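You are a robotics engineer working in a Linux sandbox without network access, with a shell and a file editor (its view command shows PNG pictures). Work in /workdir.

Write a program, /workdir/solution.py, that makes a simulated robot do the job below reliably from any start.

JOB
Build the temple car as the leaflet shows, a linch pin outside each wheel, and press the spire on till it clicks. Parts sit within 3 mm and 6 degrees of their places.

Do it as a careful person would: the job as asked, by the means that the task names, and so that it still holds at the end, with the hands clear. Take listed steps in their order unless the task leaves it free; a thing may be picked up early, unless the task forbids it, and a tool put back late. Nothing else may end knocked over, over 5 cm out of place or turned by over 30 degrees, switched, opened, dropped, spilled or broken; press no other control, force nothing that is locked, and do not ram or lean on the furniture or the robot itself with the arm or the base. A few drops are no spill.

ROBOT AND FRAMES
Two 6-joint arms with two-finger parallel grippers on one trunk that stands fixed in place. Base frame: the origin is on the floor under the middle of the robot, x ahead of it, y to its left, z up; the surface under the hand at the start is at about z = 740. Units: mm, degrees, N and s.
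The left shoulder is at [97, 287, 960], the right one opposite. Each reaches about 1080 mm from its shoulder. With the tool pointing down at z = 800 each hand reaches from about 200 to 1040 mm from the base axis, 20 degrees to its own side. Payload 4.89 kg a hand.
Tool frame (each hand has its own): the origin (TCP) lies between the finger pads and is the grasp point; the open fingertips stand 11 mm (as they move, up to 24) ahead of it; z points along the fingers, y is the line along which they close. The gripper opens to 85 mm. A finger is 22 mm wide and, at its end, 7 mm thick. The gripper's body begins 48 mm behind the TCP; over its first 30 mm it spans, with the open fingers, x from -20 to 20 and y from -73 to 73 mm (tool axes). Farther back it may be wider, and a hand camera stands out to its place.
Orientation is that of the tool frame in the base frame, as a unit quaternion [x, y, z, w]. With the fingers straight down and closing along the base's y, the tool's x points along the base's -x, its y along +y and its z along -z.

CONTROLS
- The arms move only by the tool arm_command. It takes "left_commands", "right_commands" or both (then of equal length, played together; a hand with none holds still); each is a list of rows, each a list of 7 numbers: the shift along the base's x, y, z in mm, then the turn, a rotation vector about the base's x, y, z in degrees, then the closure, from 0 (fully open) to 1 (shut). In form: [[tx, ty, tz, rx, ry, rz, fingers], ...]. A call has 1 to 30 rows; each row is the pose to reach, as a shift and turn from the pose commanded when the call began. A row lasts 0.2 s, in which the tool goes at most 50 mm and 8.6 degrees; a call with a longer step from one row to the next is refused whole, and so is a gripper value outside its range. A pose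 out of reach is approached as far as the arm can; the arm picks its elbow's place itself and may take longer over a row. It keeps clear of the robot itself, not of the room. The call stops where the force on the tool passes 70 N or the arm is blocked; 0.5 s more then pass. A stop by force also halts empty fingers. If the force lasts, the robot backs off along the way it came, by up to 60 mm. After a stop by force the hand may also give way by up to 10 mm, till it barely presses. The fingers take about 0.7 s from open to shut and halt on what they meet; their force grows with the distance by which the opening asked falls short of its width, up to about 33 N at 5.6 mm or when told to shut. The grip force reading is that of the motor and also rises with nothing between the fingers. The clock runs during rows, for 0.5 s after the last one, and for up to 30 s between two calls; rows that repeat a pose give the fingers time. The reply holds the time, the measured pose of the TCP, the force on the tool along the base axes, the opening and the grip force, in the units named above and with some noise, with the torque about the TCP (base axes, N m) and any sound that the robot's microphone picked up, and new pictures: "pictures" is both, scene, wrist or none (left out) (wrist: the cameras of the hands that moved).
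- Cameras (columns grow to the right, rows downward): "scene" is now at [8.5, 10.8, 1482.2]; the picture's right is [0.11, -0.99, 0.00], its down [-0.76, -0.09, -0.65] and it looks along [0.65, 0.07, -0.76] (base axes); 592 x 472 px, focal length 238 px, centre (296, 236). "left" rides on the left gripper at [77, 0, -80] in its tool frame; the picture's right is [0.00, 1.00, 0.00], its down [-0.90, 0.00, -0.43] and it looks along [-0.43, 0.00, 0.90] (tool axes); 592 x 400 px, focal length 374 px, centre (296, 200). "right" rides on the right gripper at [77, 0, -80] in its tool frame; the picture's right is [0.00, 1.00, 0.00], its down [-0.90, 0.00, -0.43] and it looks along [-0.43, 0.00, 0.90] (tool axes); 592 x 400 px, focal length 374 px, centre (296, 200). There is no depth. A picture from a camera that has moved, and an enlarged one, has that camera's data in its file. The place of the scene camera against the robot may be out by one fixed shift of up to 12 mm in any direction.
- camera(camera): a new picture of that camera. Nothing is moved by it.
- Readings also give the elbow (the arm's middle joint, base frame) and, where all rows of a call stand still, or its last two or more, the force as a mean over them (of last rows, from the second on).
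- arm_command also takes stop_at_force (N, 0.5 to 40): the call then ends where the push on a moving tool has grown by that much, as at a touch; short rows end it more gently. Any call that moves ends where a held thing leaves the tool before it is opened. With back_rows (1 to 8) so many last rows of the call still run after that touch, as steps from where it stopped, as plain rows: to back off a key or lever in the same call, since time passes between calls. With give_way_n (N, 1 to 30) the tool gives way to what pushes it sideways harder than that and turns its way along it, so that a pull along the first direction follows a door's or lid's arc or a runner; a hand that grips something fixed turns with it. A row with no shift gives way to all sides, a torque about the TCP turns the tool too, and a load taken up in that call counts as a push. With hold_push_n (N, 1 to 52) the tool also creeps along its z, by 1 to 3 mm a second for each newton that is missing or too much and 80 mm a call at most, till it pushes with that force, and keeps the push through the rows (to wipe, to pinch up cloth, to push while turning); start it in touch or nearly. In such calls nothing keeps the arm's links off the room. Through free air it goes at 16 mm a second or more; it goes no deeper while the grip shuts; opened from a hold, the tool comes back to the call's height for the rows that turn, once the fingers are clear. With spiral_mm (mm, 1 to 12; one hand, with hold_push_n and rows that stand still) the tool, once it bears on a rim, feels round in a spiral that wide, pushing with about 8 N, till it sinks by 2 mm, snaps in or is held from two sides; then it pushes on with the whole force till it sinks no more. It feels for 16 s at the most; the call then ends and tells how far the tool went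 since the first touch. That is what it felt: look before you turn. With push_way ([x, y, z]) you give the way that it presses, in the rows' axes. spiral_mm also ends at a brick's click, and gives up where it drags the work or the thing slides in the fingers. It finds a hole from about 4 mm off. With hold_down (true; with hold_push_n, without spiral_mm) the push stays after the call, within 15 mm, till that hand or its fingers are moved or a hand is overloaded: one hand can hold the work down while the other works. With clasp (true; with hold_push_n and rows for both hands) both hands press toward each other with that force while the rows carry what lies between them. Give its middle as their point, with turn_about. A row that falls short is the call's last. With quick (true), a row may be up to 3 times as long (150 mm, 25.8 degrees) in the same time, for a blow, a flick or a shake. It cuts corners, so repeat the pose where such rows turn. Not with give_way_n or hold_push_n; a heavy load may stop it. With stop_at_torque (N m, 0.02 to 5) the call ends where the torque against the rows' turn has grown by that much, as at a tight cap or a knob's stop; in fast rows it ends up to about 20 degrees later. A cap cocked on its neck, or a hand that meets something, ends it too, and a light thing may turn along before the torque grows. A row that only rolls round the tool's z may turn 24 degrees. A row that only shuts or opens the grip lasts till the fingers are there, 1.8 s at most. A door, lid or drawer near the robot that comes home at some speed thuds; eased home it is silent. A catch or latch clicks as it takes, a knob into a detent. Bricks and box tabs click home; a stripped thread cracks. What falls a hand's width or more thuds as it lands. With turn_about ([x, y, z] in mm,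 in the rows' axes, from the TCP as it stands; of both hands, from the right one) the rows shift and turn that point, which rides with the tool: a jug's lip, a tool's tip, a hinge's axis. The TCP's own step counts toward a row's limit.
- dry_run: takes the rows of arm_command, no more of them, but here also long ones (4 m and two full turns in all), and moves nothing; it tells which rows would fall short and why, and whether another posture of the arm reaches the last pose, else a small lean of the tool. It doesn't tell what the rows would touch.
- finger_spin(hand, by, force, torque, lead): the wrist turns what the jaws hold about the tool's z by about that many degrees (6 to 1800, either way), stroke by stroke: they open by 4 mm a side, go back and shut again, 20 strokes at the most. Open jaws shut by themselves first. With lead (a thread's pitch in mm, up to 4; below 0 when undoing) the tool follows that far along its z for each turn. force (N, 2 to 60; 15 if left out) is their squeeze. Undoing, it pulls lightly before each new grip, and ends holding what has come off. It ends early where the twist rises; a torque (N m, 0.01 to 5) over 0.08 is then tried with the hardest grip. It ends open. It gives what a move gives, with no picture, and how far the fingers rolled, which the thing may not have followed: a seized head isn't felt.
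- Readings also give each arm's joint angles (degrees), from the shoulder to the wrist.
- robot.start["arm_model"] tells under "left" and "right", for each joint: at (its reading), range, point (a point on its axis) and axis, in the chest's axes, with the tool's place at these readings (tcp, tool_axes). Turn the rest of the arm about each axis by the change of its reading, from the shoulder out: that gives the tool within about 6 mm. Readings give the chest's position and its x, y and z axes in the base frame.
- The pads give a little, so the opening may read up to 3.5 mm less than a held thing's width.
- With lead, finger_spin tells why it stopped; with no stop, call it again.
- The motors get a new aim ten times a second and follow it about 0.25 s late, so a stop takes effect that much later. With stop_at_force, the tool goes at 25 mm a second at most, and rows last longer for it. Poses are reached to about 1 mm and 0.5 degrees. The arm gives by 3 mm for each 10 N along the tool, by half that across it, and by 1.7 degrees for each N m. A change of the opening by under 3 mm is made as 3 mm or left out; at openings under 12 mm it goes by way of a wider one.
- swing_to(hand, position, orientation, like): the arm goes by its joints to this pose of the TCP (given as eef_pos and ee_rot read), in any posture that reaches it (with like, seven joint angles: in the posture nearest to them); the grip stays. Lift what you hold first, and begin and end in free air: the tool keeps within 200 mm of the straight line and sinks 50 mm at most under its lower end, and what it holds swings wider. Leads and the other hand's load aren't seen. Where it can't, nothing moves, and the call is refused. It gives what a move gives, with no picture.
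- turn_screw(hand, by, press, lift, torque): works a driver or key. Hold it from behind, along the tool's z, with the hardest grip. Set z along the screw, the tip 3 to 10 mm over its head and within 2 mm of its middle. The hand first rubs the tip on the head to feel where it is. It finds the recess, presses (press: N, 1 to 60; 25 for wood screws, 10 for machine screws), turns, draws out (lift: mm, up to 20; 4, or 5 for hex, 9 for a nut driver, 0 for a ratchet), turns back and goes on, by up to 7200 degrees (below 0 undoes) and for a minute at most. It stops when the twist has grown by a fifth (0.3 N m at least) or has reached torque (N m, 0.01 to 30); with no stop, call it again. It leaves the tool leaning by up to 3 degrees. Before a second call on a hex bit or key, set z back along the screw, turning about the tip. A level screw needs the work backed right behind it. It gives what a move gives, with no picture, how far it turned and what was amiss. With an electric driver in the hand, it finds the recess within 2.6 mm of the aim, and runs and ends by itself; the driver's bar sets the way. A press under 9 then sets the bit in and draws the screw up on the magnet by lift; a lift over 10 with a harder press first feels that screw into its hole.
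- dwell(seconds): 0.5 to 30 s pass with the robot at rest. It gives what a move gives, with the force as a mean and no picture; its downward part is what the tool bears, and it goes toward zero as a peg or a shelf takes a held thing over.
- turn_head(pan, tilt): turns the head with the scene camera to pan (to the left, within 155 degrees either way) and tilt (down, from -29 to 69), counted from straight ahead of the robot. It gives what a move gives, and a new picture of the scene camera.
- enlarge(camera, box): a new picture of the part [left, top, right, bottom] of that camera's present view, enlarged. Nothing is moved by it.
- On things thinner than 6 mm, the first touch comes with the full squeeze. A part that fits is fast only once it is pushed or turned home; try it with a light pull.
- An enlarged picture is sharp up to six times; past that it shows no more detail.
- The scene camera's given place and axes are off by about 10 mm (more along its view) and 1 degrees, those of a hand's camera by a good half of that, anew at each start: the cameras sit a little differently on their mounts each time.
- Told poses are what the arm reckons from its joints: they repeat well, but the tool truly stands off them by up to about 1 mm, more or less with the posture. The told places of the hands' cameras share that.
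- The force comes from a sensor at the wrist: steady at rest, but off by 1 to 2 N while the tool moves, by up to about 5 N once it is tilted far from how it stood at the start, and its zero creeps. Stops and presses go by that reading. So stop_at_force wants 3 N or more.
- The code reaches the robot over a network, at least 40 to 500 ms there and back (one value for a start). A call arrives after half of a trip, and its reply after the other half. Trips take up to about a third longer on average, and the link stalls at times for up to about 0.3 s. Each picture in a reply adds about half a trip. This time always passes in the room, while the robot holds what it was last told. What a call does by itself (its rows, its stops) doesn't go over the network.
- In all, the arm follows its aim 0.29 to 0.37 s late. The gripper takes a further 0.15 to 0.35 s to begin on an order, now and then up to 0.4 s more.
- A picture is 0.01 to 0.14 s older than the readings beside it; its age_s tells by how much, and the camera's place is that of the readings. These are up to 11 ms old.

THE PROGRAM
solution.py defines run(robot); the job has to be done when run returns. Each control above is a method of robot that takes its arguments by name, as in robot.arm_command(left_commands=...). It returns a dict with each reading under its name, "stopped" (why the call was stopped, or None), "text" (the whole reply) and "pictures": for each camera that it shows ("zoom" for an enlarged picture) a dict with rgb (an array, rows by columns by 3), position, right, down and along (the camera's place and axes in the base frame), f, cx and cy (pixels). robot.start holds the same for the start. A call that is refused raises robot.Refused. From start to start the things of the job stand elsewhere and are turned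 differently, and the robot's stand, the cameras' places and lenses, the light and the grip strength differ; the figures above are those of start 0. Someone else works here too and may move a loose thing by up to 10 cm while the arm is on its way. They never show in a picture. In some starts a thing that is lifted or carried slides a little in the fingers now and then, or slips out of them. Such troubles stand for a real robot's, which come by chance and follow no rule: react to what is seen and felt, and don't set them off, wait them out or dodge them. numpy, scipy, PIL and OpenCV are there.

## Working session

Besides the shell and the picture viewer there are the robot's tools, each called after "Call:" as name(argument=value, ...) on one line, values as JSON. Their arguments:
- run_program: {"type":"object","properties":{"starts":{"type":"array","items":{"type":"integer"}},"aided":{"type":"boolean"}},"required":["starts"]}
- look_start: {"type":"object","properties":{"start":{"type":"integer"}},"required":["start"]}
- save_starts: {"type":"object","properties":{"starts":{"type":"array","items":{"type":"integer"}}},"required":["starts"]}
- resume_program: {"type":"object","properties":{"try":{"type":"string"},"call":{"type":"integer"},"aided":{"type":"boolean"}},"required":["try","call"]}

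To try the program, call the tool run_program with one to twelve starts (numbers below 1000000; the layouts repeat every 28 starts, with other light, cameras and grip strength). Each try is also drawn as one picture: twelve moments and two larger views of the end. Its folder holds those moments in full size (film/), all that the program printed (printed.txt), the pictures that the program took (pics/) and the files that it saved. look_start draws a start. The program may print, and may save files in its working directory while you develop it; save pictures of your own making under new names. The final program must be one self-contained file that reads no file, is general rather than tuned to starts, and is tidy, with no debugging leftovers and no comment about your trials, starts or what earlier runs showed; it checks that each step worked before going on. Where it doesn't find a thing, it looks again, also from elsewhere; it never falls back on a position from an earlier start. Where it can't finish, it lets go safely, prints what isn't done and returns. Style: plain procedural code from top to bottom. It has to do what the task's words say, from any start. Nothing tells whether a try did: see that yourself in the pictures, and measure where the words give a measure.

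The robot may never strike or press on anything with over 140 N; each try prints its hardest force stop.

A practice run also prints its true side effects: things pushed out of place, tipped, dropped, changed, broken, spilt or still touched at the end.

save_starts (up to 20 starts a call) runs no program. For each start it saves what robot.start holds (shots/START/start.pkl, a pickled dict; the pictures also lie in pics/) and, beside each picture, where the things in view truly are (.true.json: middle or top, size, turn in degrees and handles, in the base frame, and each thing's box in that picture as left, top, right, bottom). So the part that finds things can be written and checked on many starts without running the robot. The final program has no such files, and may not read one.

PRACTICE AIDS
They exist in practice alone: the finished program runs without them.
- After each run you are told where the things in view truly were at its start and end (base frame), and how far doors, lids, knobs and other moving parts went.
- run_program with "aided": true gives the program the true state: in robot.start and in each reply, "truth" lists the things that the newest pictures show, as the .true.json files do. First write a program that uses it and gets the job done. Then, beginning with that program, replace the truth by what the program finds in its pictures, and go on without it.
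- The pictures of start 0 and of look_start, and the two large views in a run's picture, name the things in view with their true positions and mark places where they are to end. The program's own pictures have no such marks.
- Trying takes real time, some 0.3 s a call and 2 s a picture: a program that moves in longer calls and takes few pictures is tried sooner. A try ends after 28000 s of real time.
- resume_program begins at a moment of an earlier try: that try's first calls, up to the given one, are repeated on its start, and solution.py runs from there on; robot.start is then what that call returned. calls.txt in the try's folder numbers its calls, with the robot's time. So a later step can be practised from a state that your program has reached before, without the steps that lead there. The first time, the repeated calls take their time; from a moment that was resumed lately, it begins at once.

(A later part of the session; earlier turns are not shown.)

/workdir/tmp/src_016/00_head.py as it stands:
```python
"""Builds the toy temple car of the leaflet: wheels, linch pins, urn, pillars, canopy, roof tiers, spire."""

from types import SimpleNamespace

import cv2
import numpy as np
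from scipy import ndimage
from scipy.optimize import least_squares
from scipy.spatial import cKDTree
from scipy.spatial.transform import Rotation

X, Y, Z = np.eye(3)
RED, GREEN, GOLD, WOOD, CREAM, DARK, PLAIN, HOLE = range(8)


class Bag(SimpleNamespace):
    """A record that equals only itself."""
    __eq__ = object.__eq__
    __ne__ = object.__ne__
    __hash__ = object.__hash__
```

```bash
cd /workdir/dev; cat src/00_head.py src/05_trace.py src/10_geometry.py src/20_parts.py
```

```text
"""Builds the toy temple car of the leaflet: wheels, linch pins, urn, pillars, canopy, roof tiers, spire."""

from itertools import product
from types import SimpleNamespace

import cv2
import numpy as np
from scipy import ndimage
from scipy.optimize import least_squares
from scipy.spatial import cKDTree
from scipy.spatial.transform import Rotation

X, Y, Z = np.eye(3)
RED, GREEN, GOLD, WOOD, CREAM, DARK, PLAIN, HOLE = range(8)


class Bag(SimpleNamespace):
    """A record that equals only itself."""
    __eq__ = object.__eq__
    __ne__ = object.__ne__
    __hash__ = object.__hash__

import traceback
def TRACE(*a): pass
def KEEP(*a, **k): pass
# ---------------------------------------------------------------- poses

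def unit(v):
    v = np.asarray(v, float)
    return v / np.linalg.norm(v)


def pose(R=None, p=(0, 0, 0)):
    T = np.eye(4)
    if R is not None:
        T[:3, :3] = R
    T[:3, 3] = p
    return T


def shift(x, y=None, z=None):
    return pose(None, x if y is None else (x, y, z))


def turn(axis, degrees):
    x, y, z = {'x': X, 'y': Y, 'z': Z}[axis] if isinstance(axis, str) else unit(axis)
    K = np.array([[0, -z, y], [z, 0, -x], [-y, x, 0]])
    a = np.radians(degrees)
    return pose(np.eye(3) + np.sin(a) * K + (1 - np.cos(a)) * K @ K)


def inverse(T):
    return pose(T[:3, :3].T, -T[:3, :3].T @ T[:3, 3])


def apply(T, points):
    return np.asarray(points, float) @ T[:3, :3].T + T[:3, 3]


def about(point, T):
    """The turn T, made about a point."""
    return shift(point) @ T @ shift(-np.asarray(point))


def rotation_vector(R):
    return Rotation.from_matrix(R[:3, :3]).as_rotvec()


def rotation(vector):
    return pose(Rotation.from_rotvec(vector).as_matrix())


def angle(a, b):
    return np.degrees(np.arccos(np.clip(unit(a) @ unit(b), -1, 1)))


def swing(a, b):
    """The shortest turn that takes direction a to direction b."""
    axis = np.cross(a, b)
    if np.linalg.norm(axis) < 1e-9:
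        axis = np.cross(a, X if abs(unit(a)[0]) < 0.9 else Y)
    return turn(axis, angle(a, b))


def heading(v):
    return np.degrees(np.arctan2(v[1], v[0]))


def wrap(degrees):
    return (degrees + 180) % 360 - 180


def downward(yaw, lean=0, roll=0):
    """Fingers down, the camera's side facing yaw; a lean above 0 raises the camera."""
    return turn('z', yaw) @ turn('x', 180) @ turn('y', lean) @ turn('x', roll)


# ---------------------------------------------------------------- solids

def lathe(*rows, place=None):
    """A turned solid from rows (radius, height, colour up to the next row)."""
    return Bag(T=np.eye(4) if place is None else place, line=np.array([r[:2] for r in rows], float),
               colours=np.array([r[2] for r in rows[:-1]]))


def block(x, y, z, colour):
    return np.array([x[0], y[0], z[0], x[1], y[1], z[1], colour], float)


def spot(centre, radius, colour):
    """The mouth of an upright hole."""
    return np.array([*centre, radius, colour], float)


def solid(lathes=(), blocks=(), spots=()):
    shape = Bag(lathes=list(lathes), blocks=np.array(blocks).reshape(-1, 7),
                spots=np.array(spots).reshape(-1, 5))
    shape.skin = skin_points(shape, 2.5)
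    shape.centre = (shape.skin.min(0) + shape.skin.max(0)) / 2
    shape.radius = np.linalg.norm(shape.skin - shape.centre, axis=1).max() + 0.5
    shape.creases = crease_points(shape)
    return shape


def ring(radius, z, spacing):
    a = np.linspace(0, 2 * np.pi, max(8, int(2 * np.pi * radius / spacing)), endpoint=False)
    return (np.c_[radius * np.cos(a), radius * np.sin(a), np.full(len(a), z)],
            np.c_[-np.sin(a), np.cos(a), np.zeros(len(a))])


def skin_points(shape, spacing):
    points = []
    for body in shape.lathes:
        for a, b in zip(body.line[:-1], body.line[1:]):
            for s in np.linspace(0, 1, int(np.linalg.norm(b - a) / spacing) + 1, endpoint=False):
                points.append(apply(body.T, ring(*(a + s * (b - a)), spacing)[0]))
        points.append(apply(body.T, ring(*body.line[-1], spacing)[0]))
    for b in shape.blocks:
        step = max(spacing, np.max(b[3:6] - b[:3]) / 80)
        ticks = [np.linspace(b[k], b[k + 3], int((b[k + 3] - b[k]) / step) + 2) for k in range(3)]
        for k in range(3):
            face = [t[[0, -1]] if j == k else t for j, t in enumerate(ticks)]
            points.append(np.stack(np.meshgrid(*face), -1).reshape(-1, 3))
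    return np.concatenate(points)


def crease_points(shape):
    """Points and tangents along all edges that stay in place as the view changes."""
    points, tangents = [], []
    for body in shape.lathes:
        for radius, z in body.line:
            if radius > 1:
                p, t = ring(radius, z, 1.0 + radius / 25)
                points.append(apply(body.T, p))
                tangents.append(t @ body.T[:3, :3].T)
    for b in shape.blocks:
        for k in range(3):
            length = b[k + 3] - b[k]
            along = np.arange(b[k] + 1.5, b[k + 3] - 1, 2 + length / 80)
            for i in (0, 3):
                for j in (0, 3):
                    p = np.zeros((len(along), 3))
                    p[:, k], p[:, (k + 1) % 3], p[:, (k + 2) % 3] = along, b[(k + 1) % 3 + i], b[(k + 2) % 3 + j]
                    points.append(p)
                    tangents.append(np.tile(np.eye(3)[k], (len(p), 1)))
    for x, y, z, radius, _ in shape.spots:
        p, t = ring(radius, z, 1.2)
        eye = np.array([x, y, z + 1e4])
        rays = p + (x, y, 0) - eye
        rays /= np.linalg.norm(rays, axis=1, keepdims=True)
        points.append(eye + cast(shape, np.eye(4), eye, rays)[0][:, None] * rays)
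        tangents.append(t)
    return np.concatenate(points), np.concatenate(tangents)


def outline_points(shape, eye):
    """Edge points and tangents: the creases, and the flanks of round faces as seen from the eye."""
    points, tangents = [shape.creases[0]], [shape.creases[1]]
    for body in shape.lathes:
        e = apply(inverse(body.T), eye)
        far, bearing = np.hypot(e[0], e[1]) + 1e-9, np.arctan2(e[1], e[0])
        for (r0, z0), (r1, z1) in zip(body.line[:-1], body.line[1:]):
            if abs(z1 - z0) < 0.3:
                continue
            cosine = (r0 - (r1 - r0) / (z1 - z0) * (z0 - e[2])) / far
            if abs(cosine) >= 1:
                continue
            count = max(1, round(np.hypot(r1 - r0, z1 - z0) / 1.2))
            s = (np.arange(count)[:, None] + 0.5) / count
            for a in (bearing + np.arccos(cosine), bearing - np.arccos(cosine)):
                p0 = np.array([r0 * np.cos(a), r0 * np.sin(a), z0])
                p1 = np.array([r1 * np.cos(a), r1 * np.sin(a), z1])
                points.append(apply(body.T, p0 + s * (p1 - p0)))
                tangents.append(np.tile(body.T[:3, :3] @ unit(p1 - p0), (count, 1)))
    return np.concatenate(points), np.concatenate(tangents)


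def cast_lathe(body, eye, rays):
    to_local = inverse(body.T)
    o, d = apply(to_local, eye), rays @ to_local[:3, :3].T
    start = -(d @ o)
    o = o + start[:, None] * d
    (r0, z0), (r1, z1) = body.line[:-1].T, body.line[1:].T
    z1 = np.where(np.abs(z1 - z0) < 1e-3, z0 + 1e-3, z1)
    slope = (r1 - r0) / (z1 - z0)
    a, b = r0 + slope * (o[:, 2:] - z0), slope * d[:, 2:]
    A = (d[:, :2] ** 2).sum(1)[:, None] - b * b
    B = (o[:, :2] * d[:, :2]).sum(1)[:, None] - a * b
    C = (o[:, :2] ** 2).sum(1)[:, None] - a * a
    best = np.full(a.shape, np.inf)
    with np.errstate(invalid='ignore', divide='ignore'):
        root = np.sqrt(B * B - A * C)
        for t in ((-B - root) / A, (-B + root) / A):
            z = o[:, 2:] + t * d[:, 2:]
            best = np.where(((z - z0) * (z - z1) <= 0) & (t < best), t, best)
    return best.min(1) + start, body.colours[best.argmin(1)]


def cast_blocks(blocks, eye, rays):
    d = np.where(np.abs(rays) < 1e-9, 1e-9, rays)[:, None]
    t0, t1 = (blocks[:, :3] - eye) / d, (blocks[:, 3:6] - eye) / d
    enter, leave = np.minimum(t0, t1).max(2), np.maximum(t0, t1).min(2)
    t = np.where((enter <= leave) & (enter > 0), enter, np.inf)
    return t.min(1), blocks[t.argmin(1), 6].astype(int)


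def cast(shape, T, eye, rays):
    """Distance to the shape at pose T along each unit ray, and the colour that the ray meets."""
    eye, rays = apply(inverse(T), eye), rays @ T[:3, :3]
    depth, colour = np.full(len(rays), np.inf), np.full(len(rays), PLAIN)
    to_centre = shape.centre - eye
    along = rays @ to_centre
    near = np.flatnonzero((to_centre @ to_centre - along ** 2 < shape.radius ** 2) & (along > -shape.radius))
    if not len(near):
        return depth, colour
    hits = [cast_lathe(body, eye, rays[near]) for body in shape.lathes]
    if len(shape.blocks):
        hits.append(cast_blocks(shape.blocks, eye, rays[near]))
    for t, c in hits:
        first = (t < depth[near]) & (t > 0)
        depth[near[first]], colour[near[first]] = t[first], c[first]
    met = np.flatnonzero(np.isfinite(depth))
    p = eye + depth[met, None] * rays[met]
    for x, y, z, radius, c in shape.spots:
        colour[met[(np.hypot(p[:, 0] - x, p[:, 1] - y) < radius) & (np.abs(p[:, 2] - z) < 0.9)]] = c
    return depth, colour


def cast_all(things, eye, rays):
    depth, colour = np.full(len(rays), np.inf), np.full(len(rays), PLAIN)
    for thing in things:
        t, c = cast(thing.shape, thing.T, eye, rays)
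        first = t < depth
        depth[first], colour[first] = t[first], c[first]
    return depth, colour
# ---------------------------------------------------------------- the kit, in mm, each part standing on z = 0

DECK = 78.0
SIDE = 45.0
AXLE_HEIGHT, AXLE_OFFSET, AXLE_END, PIN_PLACE = 32.3, 46.0, 88.0, 75.6
POST = 31.0
PEG = 10.0
DRUM, TIER, MAST = 26.0, 24.0, 110.3
LEAFLET_LEAN = 31.0
CORNERS = [(1, 1), (1, -1), (-1, 1), (-1, -1)]


def tier_shape(rim, band, collar, colour):
    return solid([lathe((5.8, 0, colour), (rim, 0, CREAM), (rim, 3, CREAM), (band, 4.6, colour),
                        (collar, 13.4, colour), (collar, 17.2, CREAM), (collar, 20.3, colour),
                        (collar, TIER, colour), (5.8, TIER, HOLE), (5.8, 0, HOLE))])


def kit_shapes():
    axle = [(0, -AXLE_END, WOOD), (5, -AXLE_END, WOOD), (7, 2.5 - AXLE_END, WOOD),
            (7, AXLE_END - 2.5, WOOD), (5, AXLE_END, WOOD), (0, AXLE_END, WOOD)]
    wide = (-SIDE, SIDE)
    return {
        'body': solid(
            [lathe(*axle, place=shift(0, s * AXLE_OFFSET, AXLE_HEIGHT) @ turn('y', 90)) for s in (1, -1)],
            [block(wide, (-81, 81), (66, DECK), RED), block(wide, (-74, 74), (54.5, 66), GOLD),
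             block(wide, (-67, 67), (42.5, 54.5), GREEN), block(wide, (-60, 60), (18, 42.5), DARK),
             block((-40, 40), (-55, 55), (0, 18), DARK)],
            [spot((a * POST, b * POST, DECK), 5, HOLE) for a, b in CORNERS] + [spot((0, 0, DECK), 12.5, HOLE)]
            + [spot((a * PIN_PLACE, b * AXLE_OFFSET, AXLE_HEIGHT + 6.7), 3, HOLE) for a, b in CORNERS]),
        'wheel': solid([lathe(
            (7.6, -10, CREAM), (9, -11, GOLD), (11, -10, GOLD), (11, -6, GREEN), (16, -6, GOLD), (23, -6, RED),
            (28, -6, RED), (29, -5, RED), (29, 5, RED), (28, 6, RED), (23, 6, GOLD), (16, 6, GREEN),
            (11, 6, GOLD), (11, 10, GOLD), (9, 11, CREAM), (7.6, 10, HOLE), (7.6, -10, HOLE))]),
        'pin': solid([lathe((0, 0, WOOD), (1.2, 0, WOOD), (2.4, 3, WOOD), (2.4, 19, GREEN), (5, 19, GREEN),
                            (6, 20, GREEN), (6, 32, GREEN), (4, 35, GREEN), (0, 35, GREEN))]),
        'urn': solid([lathe((0, 0, GOLD), (9.5, 0, GOLD), (11.7, 2, GOLD), (11.7, 12, GOLD), (10, 13, GOLD), (13.5, 17, GOLD),
                            (16, 24, GOLD), (14, 31, GOLD), (7, 36, GOLD), (11, 39, GOLD), (6, 41, GOLD),
                            (7, 44, GOLD), (1, 51, GOLD), (0, 51, GOLD))]),
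        'pillar': solid([lathe(
            (0, 0, CREAM), (3, 0, CREAM), (4.5, 2, CREAM), (4.5, 10, GOLD), (8, 10, GOLD), (8, 16, GOLD),
            (6, 18.5, GOLD), (7.8, 22.3, GREEN), (6.2, 26.5, GREEN), (6.6, 38.2, GOLD), (7.8, 41.2, RED),
            (7.8, 49.2, GOLD), (6.6, 52.2, GREEN), (6.2, 63.5, GREEN), (7.8, 67.7, GOLD), (6, 71.5, GOLD),
            (8, 74, GOLD), (8, 80, RED), (4.5, 80, CREAM), (4.5, 88, CREAM), (3, 90, CREAM), (0, 90, CREAM))]),
        'canopy': solid(
            [lathe((25, 10, RED), (25, DRUM, RED), (5, DRUM, WOOD), (5, MAST - 3, WOOD), (3, MAST, WOOD),
                   (0, MAST, WOOD))],
            [block((-47, 47), (-47, 47), (0, 10), GOLD)],
            [spot((a * POST, b * POST, 10), 5.6, HOLE) for a, b in CORNERS]),
        'green tier': tier_shape(46, 42, 26, GREEN),
        'red tier': tier_shape(37, 33.5, 20, RED),
        'yellow tier': tier_shape(28, 25, 14, GOLD),
        'spire': solid([lathe((0, 12, HOLE), (5.2, 12, HOLE), (5.2, 2, GOLD), (7, 0, GOLD), (11, 0, GOLD),
                              (11, 14, GOLD), (8, 14, GOLD), (12, 19, GOLD), (11.5, 24, GOLD), (4, 29, GOLD),
                              (7, 32, GOLD), (3, 35.7, GOLD), (0.5, 46, GOLD), (0, 46, GOLD))]),
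        'pillar rack': solid([], [block((-45, 45), (-13, 13), (0, 12), WOOD)]),
        'pin rack': solid([], [block((-38, 38), (-12, 12), (0, 21), WOOD)],
                          [spot((s * 25.5, 0, 21), 3, HOLE) for s in (1, -1)]),
        'wheel rack': solid([], [block((-21, 21), (7, 13), (0, 8), WOOD), block((-21, 21), (-13, -7), (0, 8), WOOD),
                                 block((20, 26), (-7, 7), (0, 5), WOOD), block((-26, -20), (-7, 7), (0, 5), WOOD)]),
        'leaflet': solid([], [block((0, 2), (-215, 215), (0, 305), CREAM)]),
    }


SHAPES = kit_shapes()

RACKS = ('pillar rack', 'pin rack', 'wheel rack')

# How each thing can rest on the table: the tilt of its z, and the range of turns in which it looks different.
RESTS = {'body': [(0, 180)], 'wheel': [(90, 180), (0, 0)], 'pin': [(90, 360)], 'urn': [(0, 0), (80.5, 360)],
         'pillar': [(0, 0), (90, 360)], 'canopy': [(0, 90)], 'green tier': [(0, 0)], 'red tier': [(0, 0)],
         'yellow tier': [(0, 0)], 'spire': [(85, 360), (0, 0)],
         'pillar rack': [(0, 180)], 'pin rack': [(0, 180)], 'wheel rack': [(0, 180)]}

# How things may also lie after a fall.
UPSETS = {'pin': [(180, 0)], 'canopy': [(113.5, 360)], 'green tier': [(180, 0)], 'red tier': [(180, 0)],
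          'yellow tier': [(180, 0)]}


def grip(use, way, height, width, depth, offset=0):
    """A way to hold a part: at a height on its z, the fingertips `depth` past that place."""
    axes = {'top': turn('x', 180), 'bottom': np.eye(4), 'side': turn('y', -90), 'other side': turn('y', 90),
            'ends': turn('y', 90) @ turn('z', 90), 'other ends': turn('y', 90) @ turn('z', -90)}[way]
    return Bag(use=use, frame=shift(0, 0, height) @ axes @ shift(offset, 0, 0), width=width, depth=depth)


def side_grips(use, heights, width, depth):
    return [grip(use, way, height, width, depth) for height in heights for way in ('side', 'other side')]


def end_grips(length, depth):
    return [grip('spare', way, length / 2, length, depth, offset)
            for offset in (0, 7, -7) for way in ('ends', 'other ends')]


# The first grip is the one for mounting; 'give' grips leave room for it; 'spare' ones only move the part.
GRIPS = {
    'wheel': [grip('mount', 'side', 0, 57.5, 8, 6.5), grip('give', 'top', 0, 57.5, 7),
              *side_grips('spare', (0, 10), 57.5, 5), grip('spare', 'ends', 0, 12, -13)],
    'pin': [grip('mount', 'top', 29, 12, 5.5, 4), *side_grips('give', (5,), 4.8, 6),
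            *side_grips('spare', (33, 39), 12, 6), *side_grips('spare', (-2, -5), 4.8, 6), *end_grips(35, 6),
            grip('spare', 'bottom', 7, 4.8, 6)],
    'urn': [grip('mount', 'top', 24, 31.5, 7), *side_grips('give', (-1,), 23.4, 8),
            *side_grips('spare', (24, 31), 31.5, 8)],
    'pillar': [grip('mount', 'top', 73, 15.8, 8), *side_grips('give', (33, 16), 15.8, 7),
               *side_grips('spare', (57, 74), 15.8, 7)],
    'canopy': [grip('mount', 'top', 82, 10, 12), *side_grips('spare', (55,), 10, 9)],
    'green tier': [grip('mount', 'top', 20, 52, 5)],
    'red tier': [grip('mount', 'top', 20, 40, 5)],
    'yellow tier': [grip('mount', 'top', 20, 28, 5)],
    'spire': [grip('mount', 'top', 21, 24, 5), *side_grips('give', (0,), 22, 8), *side_grips('spare', (-6,), 22, 8),
              *side_grips('spare', (22, 29), 24, 8), *end_grips(46, 8)],
}


def leaflet_steps():
    """The places on the body in the leaflet's order; each part goes in against its own z, for `stroke` mm."""
    roof = DECK + 70
    places = [('wheel', shift(a * 56.5, b * AXLE_OFFSET, AXLE_HEIGHT) @ turn('y', 90 * a), 42.5) for a, b in CORNERS]
    places += [('pin', shift(a * PIN_PLACE, b * AXLE_OFFSET, AXLE_HEIGHT - 12), 19) for a, b in CORNERS]
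    places += [('urn', shift(0, 0, DECK - 12), 12)]
    places += [('pillar', shift(a * POST, b * POST, DECK - PEG), PEG) for a, b in CORNERS]
    places += [('canopy', shift(0, 0, roof), PEG)]
    places += [(name, shift(0, 0, roof + DRUM + k * TIER), MAST - DRUM - k * TIER)
               for k, name in enumerate(('green tier', 'red tier', 'yellow tier', 'spire'))]
    return [Bag(name=name, seat=seat, stroke=stroke, part=None, seen=False, felt=False) for name, seat, stroke in places]
```

```bash
cd /workdir/dev; cat src/30_vision.py src/40_arms.py
```

```text
# ---------------------------------------------------------------- pictures

def make_view(picture, fix, balance):
    """A picture with its camera pose, corrected by the calibration `fix`."""
    told = pose(np.array([picture['right'], picture['down'], picture['along']], float).T, picture['position'])
    u, _, vt = np.linalg.svd(told[:3, :3])
    told[:3, :3] = u @ vt
    return Bag(rgb=np.asarray(picture['rgb']), told=told, T=told @ fix, balance=balance, colours=None, fingers=[],
               f=float(picture['f']), c=np.array([picture['cx'], picture['cy']], float))


def project(view, points):
    p = (np.asarray(points, float) - view.T[:3, 3]) @ view.T[:3, :3]
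    return view.c + view.f * p[..., :2] / np.maximum(p[..., 2:], 1.0)


def rays_of(view, pixels):
    d = np.concatenate([(pixels - view.c) / view.f, np.ones((len(pixels), 1))], 1) @ view.T[:3, :3].T
    return d / np.linalg.norm(d, axis=1, keepdims=True)


def on_level(view, pixels, z):
    d = rays_of(view, np.atleast_2d(np.asarray(pixels, float)))
    return view.T[:3, 3] + d * (z - view.T[2, 3]) / d[:, 2:]


def inside(view, pixels, margin=0):
    height, width = view.rgb.shape[:2]
    return ((pixels >= margin) & (pixels <= (width - margin, height - margin))).all(-1)


def sample(image, pixels):
    q = (pixels - 0.5).astype(np.float32)
    return cv2.remap(image, q[..., 0], q[..., 1], cv2.INTER_LINEAR, borderMode=cv2.BORDER_REPLICATE)


def ramp(x, a, b):
    return np.clip((x - a) / (b - a), 0, 1)


def grey_balance(rgb):
    """Channel gains that make the table top, the commonest pale colour, a neutral grey."""
    p = rgb[::4, ::4].reshape(-1, 3).astype(np.float32) + 1
    p = p[(p.min(1) > 50) & (p.max(1) < 235) & (p.min(1) > 0.72 * p.max(1))]
    if len(p) < 200:
        return np.ones(3, np.float32)
    return 1 / np.median(p / p.mean(1, keepdims=True), axis=0)


def colours_of(view):
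    """For each colour class a map of how well each pixel fits it, from 0 to 1."""
    if view.colours is None:
        view.smooth = cv2.GaussianBlur(view.rgb.astype(np.float32) * (view.balance / 255), (0, 0), 0.7)
        hue, saturation, value = cv2.split(cv2.cvtColor(view.smooth, cv2.COLOR_RGB2HSV))
        hue = np.where(hue > 270, hue - 360, hue)
        s = saturation * value / (value + 0.07)
        warm = ramp(hue, 12, 22) * ramp(hue, 70, 55)
        plain = ramp(s, 0.22, 0.1)
        pale = value[(plain > 0.9) & (value > 0.2)]
        grey = view.grey = np.median(pale) if len(pale) > 500 else 0.5
        bright = ramp(value / grey, 1.05, 1.35)
        maps = np.zeros((8,) + hue.shape, np.float32)
        maps[RED] = ramp(hue, -40, -25) * ramp(hue, 22, 12) * ramp(s, 0.16, 0.36)
        maps[GREEN] = ramp(hue, 65, 90) * ramp(hue, 190, 170) * ramp(s, 0.12, 0.3)
        maps[GOLD] = warm * ramp(s, 0.38, 0.58)
        maps[WOOD] = warm * ramp(s, 0.1, 0.24) * ramp(s, 0.72, 0.55)
        maps[CREAM] = np.maximum(warm * ramp(s, 0.07, 0.16), bright) * ramp(s, 0.5, 0.33)
        maps[DARK] = ramp(value / grey, 0.6, 0.3)
        maps[PLAIN] = plain
        view.colours, view.glare = maps, ramp(value / grey, 1.25, 1.6) * plain
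    return view.colours


# ---------------------------------------------------------------- fitting a shape to the edges in pictures

def visible_edges(view, thing, others):
    """Edge points of a thing that show in the view, with the colours to expect on both sides."""
    eye = view.T[:3, 3]
    points, tangents = outline_points(thing.shape, apply(inverse(thing.T), eye))
    world = apply(thing.T, points)
    pixels = project(view, world)
    along = project(view, world + 0.1 * tangents @ thing.T[:3, :3].T) - pixels
    length = np.linalg.norm(along, axis=1)
    far = np.linalg.norm(world - eye, axis=1)
    keep = inside(view, pixels, 4) & (length > 0.015 * view.f / far)
    points, pixels, far = points[keep], pixels[keep], far[keep]
    normals = along[keep][:, ::-1] * (1, -1) / length[keep, None]

    def sides(things, offset):
        both = np.concatenate([pixels - offset[:, None] * normals, pixels + offset[:, None] * normals])
        depth, colour = cast_all(things, eye, rays_of(view, both))
        return depth.reshape(2, -1) - far, colour.reshape(2, -1)

    depth, colour = sides([thing], 0.02 * view.f / far)
    keep = (np.abs(depth.min(0)) < 1.8) & (colour[0] != colour[1])
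    points, pixels, normals, far, own = points[keep], pixels[keep], normals[keep], far[keep], colour[:, keep]
    owned = np.abs(depth[:, keep]) < 1.8
    depth, colour = sides([thing] + list(others) + view.fingers, np.maximum(1.5, 0.4 * view.f / far))
    keep = (depth.min(0) > -5) & (colour[0] != colour[1]) & ((colour == own) | ~owned).all(0)
    keep &= (colour.min(0) != GREEN) | (colour.max(0) != DARK)
    return Bag(points=points[keep], normals=normals[keep], colour=colour[:, keep], owned=owned[:, keep])


def match_edges(view, edges, T, reach):
    """Looks along each edge's normal, up to `reach` mm, for the expected change of colour."""
    world = apply(T, edges.points)
    pixels = project(view, world)
    scale = view.f / np.linalg.norm(world.mean(0) - view.T[:3, 3])
    step = max(0.7, reach * scale / 16)
    half, flank = int(np.ceil(max(reach * scale, 2.5) / step)), int(np.clip(0.9 * scale / step, 3, 6))
    offsets = np.arange(-half - 2 * flank, half + 2 * flank + 1) * step
    line = pixels[:, None] + offsets[None, :, None] * edges.normals[:, None]
    aside = edges.normals[:, None, ::-1] * (1, -1)
    maps = colours_of(view)
    rgb = sum(sample(view.smooth, line + k * aside) for k in (-1, 0, 1)) / 3
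    fits = np.stack([sample(m, line) for m in maps])
    rows = np.arange(len(pixels))
    value = rgb.max(2)
    fits[HOLE] = ramp(value / (value.max(1, keepdims=True) + 1e-3), 0.95, 0.6)
    fits[GREEN] = np.maximum(fits[GREEN], 0.7 * ramp(value / view.grey, 0.2, 0.1))
    own = [fits[edges.colour[k], rows] * edges.owned[k][:, None] for k in (0, 1)]
    total = np.pad(np.cumsum(own[1] - own[0], 1), ((0, 0), (1, 0)))
    middle = np.arange(2 * flank, 2 * flank + 2 * half + 1)
    score = (total[:, middle + flank + 1] - total[:, middle + 1] - total[:, middle] + total[:, middle - flank]) / flank
    score /= np.maximum(1, edges.owned.sum(0) * 0.7)[:, None]
    best = middle[(score * np.exp(-0.35 * (offsets[middle] / offsets[middle[-1]]) ** 2)).argmax(1)]
    strength = score[rows, best - middle[0]]
    window = rgb[rows[:, None], best[:, None] + np.arange(-flank - 1, flank + 2)]
    contrast = window[:, -2:].mean(1) - window[:, :2].mean(1)
    rise = np.maximum(((window[:, 2:] - window[:, :-2]) * contrast[:, None]).sum(2), 0)
    rise = np.maximum(rise - 0.4 * rise.max(1, keepdims=True), 0) + 1e-9
    found = offsets[best] + step * (rise * np.arange(-flank, flank + 1)).sum(1) / rise.sum(1)
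    target = pixels + found[:, None] * edges.normals
    weight = ramp(strength, 0.2, 0.55) * ramp(np.linalg.norm(contrast, axis=1), 0.03, 0.1) * inside(view, target, 2)
    return target, weight


def edge_terms(view, edges, T, target, pivot):
    """Distances (mm) of the edges from their matches, and their change with a small shift and turn."""
    world = apply(T, edges.points)
    local = apply(inverse(view.T), world)
    error = ((project(view, world) - target) * edges.normals).sum(1) * local[:, 2] / view.f
    push = np.c_[edges.normals, -(edges.normals * local[:, :2]).sum(1) / local[:, 2]] @ view.T[:3, :3].T
    return error, np.c_[push, np.cross(world - pivot, push)]


def stiffness(shifts, turns, axes=np.eye(3)):
    """Prior weights for a pose that is known to within these mm and degrees along the given axes."""
    K = np.zeros((6, 6))
    K[:3, :3] = axes @ np.diag(np.asarray(shifts, float) ** -2) @ axes.T
    K[3:, 3:] = axes @ np.diag(np.radians(turns) ** -2.0) @ axes.T
    return K


def robust(error, weight, reach):
    return weight * np.maximum(1 - (error / max(0.7, reach)) ** 2, 0) ** 2 / max(0.4, 0.4 * reach) ** 2


def fit(thing, views, prior, others=(), reaches=(6, 3, 1.5, 0.8)):
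    """The pose near thing.T that fits the views best, with the share of its edges found there."""
    trial = Bag(shape=thing.shape, T=thing.T.copy(), share=0.0, count=0, certainty=np.zeros((6, 6)))
    home = apply(thing.T, thing.shape.centre)
    for reach in reaches:
        seen = [(view, visible_edges(view, trial, others)) for view in views]
        seen = [(view, edges) for view, edges in seen if len(edges.points) > 5]
        if not seen:
            trial.share, trial.count = 0.0, 0
            break
        for _ in range(2):
            matches = [match_edges(view, edges, trial.T, reach) for view, edges in seen]
            weight = np.concatenate([w for _, w in matches])
            for _ in range(4):
                pivot = apply(trial.T, thing.shape.centre)
                terms = [edge_terms(v, e, trial.T, m[0], pivot) for (v, e), m in zip(seen, matches)]
                error, J = (np.concatenate(t) for t in zip(*terms))
                w = robust(error, weight, reach * 1.2)
                away = np.r_[pivot - home, rotation_vector(trial.T @ inverse(thing.T))]
                trial.certainty = J.T @ (J * w[:, None])
                d = -np.linalg.solve(trial.certainty + prior, J.T @ (w * error) + prior @ away)
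                trial.T = shift(d[:3]) @ about(pivot, rotation(d[3:])) @ trial.T
        grain = np.concatenate([np.full(len(e.points), np.linalg.norm(home - v.T[:3, 3]) / v.f) for v, e in seen])
        trial.share, trial.count = float(np.mean((weight > 0.3) & (np.abs(error) < 0.5 + grain))), len(error)
    return trial


def solve_mount(views, fits, T, doubt):
    """The camera correction and the body's level pose, its height within `doubt`, that reconcile single views."""
    centre = SHAPES['body'].centre
    posture = np.diag([0.35 ** 2] * 3 + [np.radians(0.08) ** 2] * 3)
    seen = [inverse(view.T) @ found.T for view, found in zip(views, fits)]
    weights = [np.linalg.cholesky(np.linalg.inv(np.linalg.inv(found.certainty + 1e-3 * np.eye(6)) + posture)).T
               for found in fits]

    def unpack(x):
        return shift(x[:3]) @ rotation(x[3:6]), shift(x[6:9]) @ about(T[:3, 3], turn('z', x[9])) @ T

    def errors(x):
        fix, body = unpack(x)
        out = [x[:3] / 6, x[3:6] / np.radians(0.8), x[8:9] / doubt]
        for view, M, W in zip(views, seen, weights):
            there = view.told @ fix @ M
            out.append(W @ np.r_[apply(there, centre) - apply(body, centre), rotation_vector(there @ inverse(body))])
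        return np.concatenate(out)

    return unpack(least_squares(errors, np.zeros(10), loss='soft_l1', f_scale=2, x_scale='jac').x)
# ---------------------------------------------------------------- the arms' reach and the room that they take

HANDS = ('left', 'right')
SHOULDER = np.array([60.0, 420.0, 960.0])
UPPER_ARM, FOREARM, WRIST_OFFSET, WRIST_LINK, TOOL_LENGTH = 425.0, 392.2, 133.5, 100.0, 242.0
JOINT_LOW = np.array([-120, -70, 14, -20, 25, -171])
JOINT_HIGH = np.array([120, 100, 155, 205, 155, 171])
MIRROR = np.diag([1.0, -1.0, 1.0, 1.0])
FULL_OPENING = 85.2
CAMERA = shift(77, 0, -80) @ turn('y', -25.46) @ turn('z', 90)


def other(hand):
    return 'right' if hand == 'left' else 'left'


def side(hand):
    return 1 if hand == 'left' else -1


def shoulder(hand):
    return SHOULDER * (1, side(hand), 1)


def solve_arm(hand, T):
    """Joint angles and the points from elbow to wrist for a tool pose, or None out of reach."""
    if hand == 'right':
        T = MIRROR @ T @ MIRROR
    x, z = T[:3, 0], T[:3, 2]
    wrist = T[:3, 3] - TOOL_LENGTH * z - SHOULDER
    radius = np.hypot(wrist[0], wrist[1])
    if radius < 2 * WRIST_OFFSET:
        return None
    bearing = np.arctan2(wrist[1], wrist[0]) + np.arcsin(WRIST_OFFSET / radius)
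    out, across = np.array([np.cos(bearing), np.sin(bearing), 0]), np.array([-np.sin(bearing), np.cos(bearing), 0])
    if abs(z @ across) > 0.99:
        return None
    link = unit(np.array([-z[2] * across[1], z[2] * across[0], z[0] * across[1] - z[1] * across[0]]))
    knee = wrist - WRIST_LINK * link
    far, high = knee @ out, knee[2]
    cosine = (far ** 2 + high ** 2 - UPPER_ARM ** 2 - FOREARM ** 2) / (2 * UPPER_ARM * FOREARM)
    if abs(cosine) > 1.1:
        return None
    bend = np.arccos(np.clip(cosine, -1, 1))
    lift = np.arctan2(far, high) - np.arctan2(FOREARM * np.sin(bend), UPPER_ARM + FOREARM * cosine)
    joints = np.degrees([-bearing, lift, bend, lift + bend + np.pi / 2 - np.arctan2(link @ out, link[2]),
                         np.pi / 2 + np.arcsin(z @ across), np.arctan2(-link @ T[:3, 1], -link @ x)])
    elbow = UPPER_ARM * (np.sin(lift) * out + np.cos(lift) * Z)
    points = SHOULDER + np.array([elbow, knee + WRIST_OFFSET * across, knee, wrist, wrist + 70 * z])
    return Bag(joints=joints, points=points * (1, side(hand), 1))


def reaches(hand, T, spare=0):
    arm = solve_arm(hand, T)
    return arm is not None and (arm.joints > JOINT_LOW + spare).all() and (arm.joints < JOINT_HIGH - spare).all()


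def tool_axes(hand, joints):
    """The tool's orientation at these joint angles."""
    q = joints
    T = turn('z', -q[0]) @ turn('y', q[1] + q[2] - q[3]) @ turn('x', q[4] - 90) @ turn('z', q[5]) @ downward(180)
    return (T if hand == 'left' else MIRROR @ T @ MIRROR)[:3, :3]


def fingertip(width):
    """How far the fingertips stand ahead of the TCP at an opening."""
    return float(np.interp(width, [0, 12, 30, 42, 57, 72, 85], [24, 24.4, 23.7, 22.3, 19.6, 15.7, 11.2]))


def finger_blocks(width, opening=None):
    """The fingers in tool axes, over their whole stroke from `width` to `opening`."""
    inner, outer = width / 2, (opening or width) / 2
    front, back = fingertip(width), fingertip(opening or width)
    blocks = []
    for s in (1, -1):
        blocks += [block((-11, 11), sorted((s * inner, s * (outer + 7))), (back - 38, front), DARK),
                   block((-8, 8), sorted((s * (inner + 6), s * (outer + 13.5))), (back - 45, front - 6), DARK),
                   block((-14.5, 14.5), sorted((s * inner, s * (outer + 14))), (back - 59, front - 38), DARK),
                   block((-13, 13), sorted((s * inner, s * (outer + 33))), (back - 59, front - 44), DARK)]
    return np.array(blocks)


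def hand_blocks(width, opening=None):
    linkage = 67 + (opening or width) / 9
    return np.r_[finger_blocks(width, opening), [
        block((-20, 20), (-linkage, linkage), (-100, -48), DARK),
        block((-20, 20), (6, linkage), (-48, fingertip(width) - 58), DARK),
        block((-20, 20), (-linkage, -6), (-48, fingertip(width) - 58), DARK),
        block((-39, 39), (-39, 39), (-200, -98), DARK),
        block((-58, -30), (-20, 20), (-126, -83), DARK),
        block((38, 100), (-19, 19), (-130, -81), DARK)]]


def block_corners(blocks):
    return blocks[:, [[i, j, k] for i in (0, 3) for j in (1, 4) for k in (2, 5)]].reshape(-1, 3)


def block_gaps(blocks, points):
    """How far each point is from the blocks, up to 40 mm; all in the same axes."""
    gaps = np.full(len(points), 40.0)
    near = ((points > blocks[:, :3].min(0) - 40) & (points < blocks[:, 3:6].max(0) + 40)).all(1)
    p = points[near][:, None]
    d = np.maximum(np.maximum(blocks[:, :3] - p, p - blocks[:, 3:6]), 0)
    gaps[near] = np.minimum(40, np.sqrt(np.einsum('ijk,ijk->ij', d, d).min(1)))
    return gaps


def block_gap(blocks, points):
    return float(block_gaps(blocks, points).min(initial=40))


def swept(blocks, way):
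    """The room that blocks take while they move along a way."""
    return blocks + np.r_[np.minimum(way, 0), np.maximum(way, 0), 0]


def arm_gap(hand, T, points):
    """The least distance of forearm and wrist from the table and from points."""
    arm = solve_arm(hand, T)
    if arm is None:
        return -100.0
    gap = arm.points[:, 2].min() - S.table.z
    points = points[points[:, 2] > arm.points[:, 2].min() - 110]
    for a, b in zip(arm.points[:-1], arm.points[1:]):
        if len(points):
            s = np.clip((points - a) @ (b - a) / ((b - a) @ (b - a)), 0, 1)
            gap = min(gap, np.linalg.norm(points - a - s[:, None] * (b - a), axis=1).min())
    return gap - 62


def cloud(things, near=None, within=330):
    """Surface points of the things, as far as they lie near a place."""
    points = np.concatenate([apply(t.T, t.shape.skin) for t in things] + [np.zeros((0, 3))])
    return points if near is None else points[np.linalg.norm(points - near, axis=1) < within]


def hand_cloud(hand, T, width):
    """Points on a hand and its wrist, as an obstacle for the other one."""
    points = apply(T, skin_points(Bag(lathes=[], blocks=hand_blocks(width)), 4))
    joints = solve_arm(hand, T).points
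    ball = np.array([(i, j, k) for i in (-1, 0, 1) for j in (-1, 0, 1) for k in (-1, 0, 1) if i or j or k], float)
    ball *= 45 / np.linalg.norm(ball, axis=1, keepdims=True)
    along = np.concatenate([np.linspace(a, b, 8) for a, b in zip(joints[:-1], joints[1:])])
    return np.r_[points, (along[:, None] + ball).reshape(-1, 3)]


def thinned(points, cell=7.0):
    keys = np.floor(points / cell).astype(np.int64) @ np.array([1, 1 << 12, 1 << 24])
    return points[np.unique(keys, return_index=True)[1]]
```

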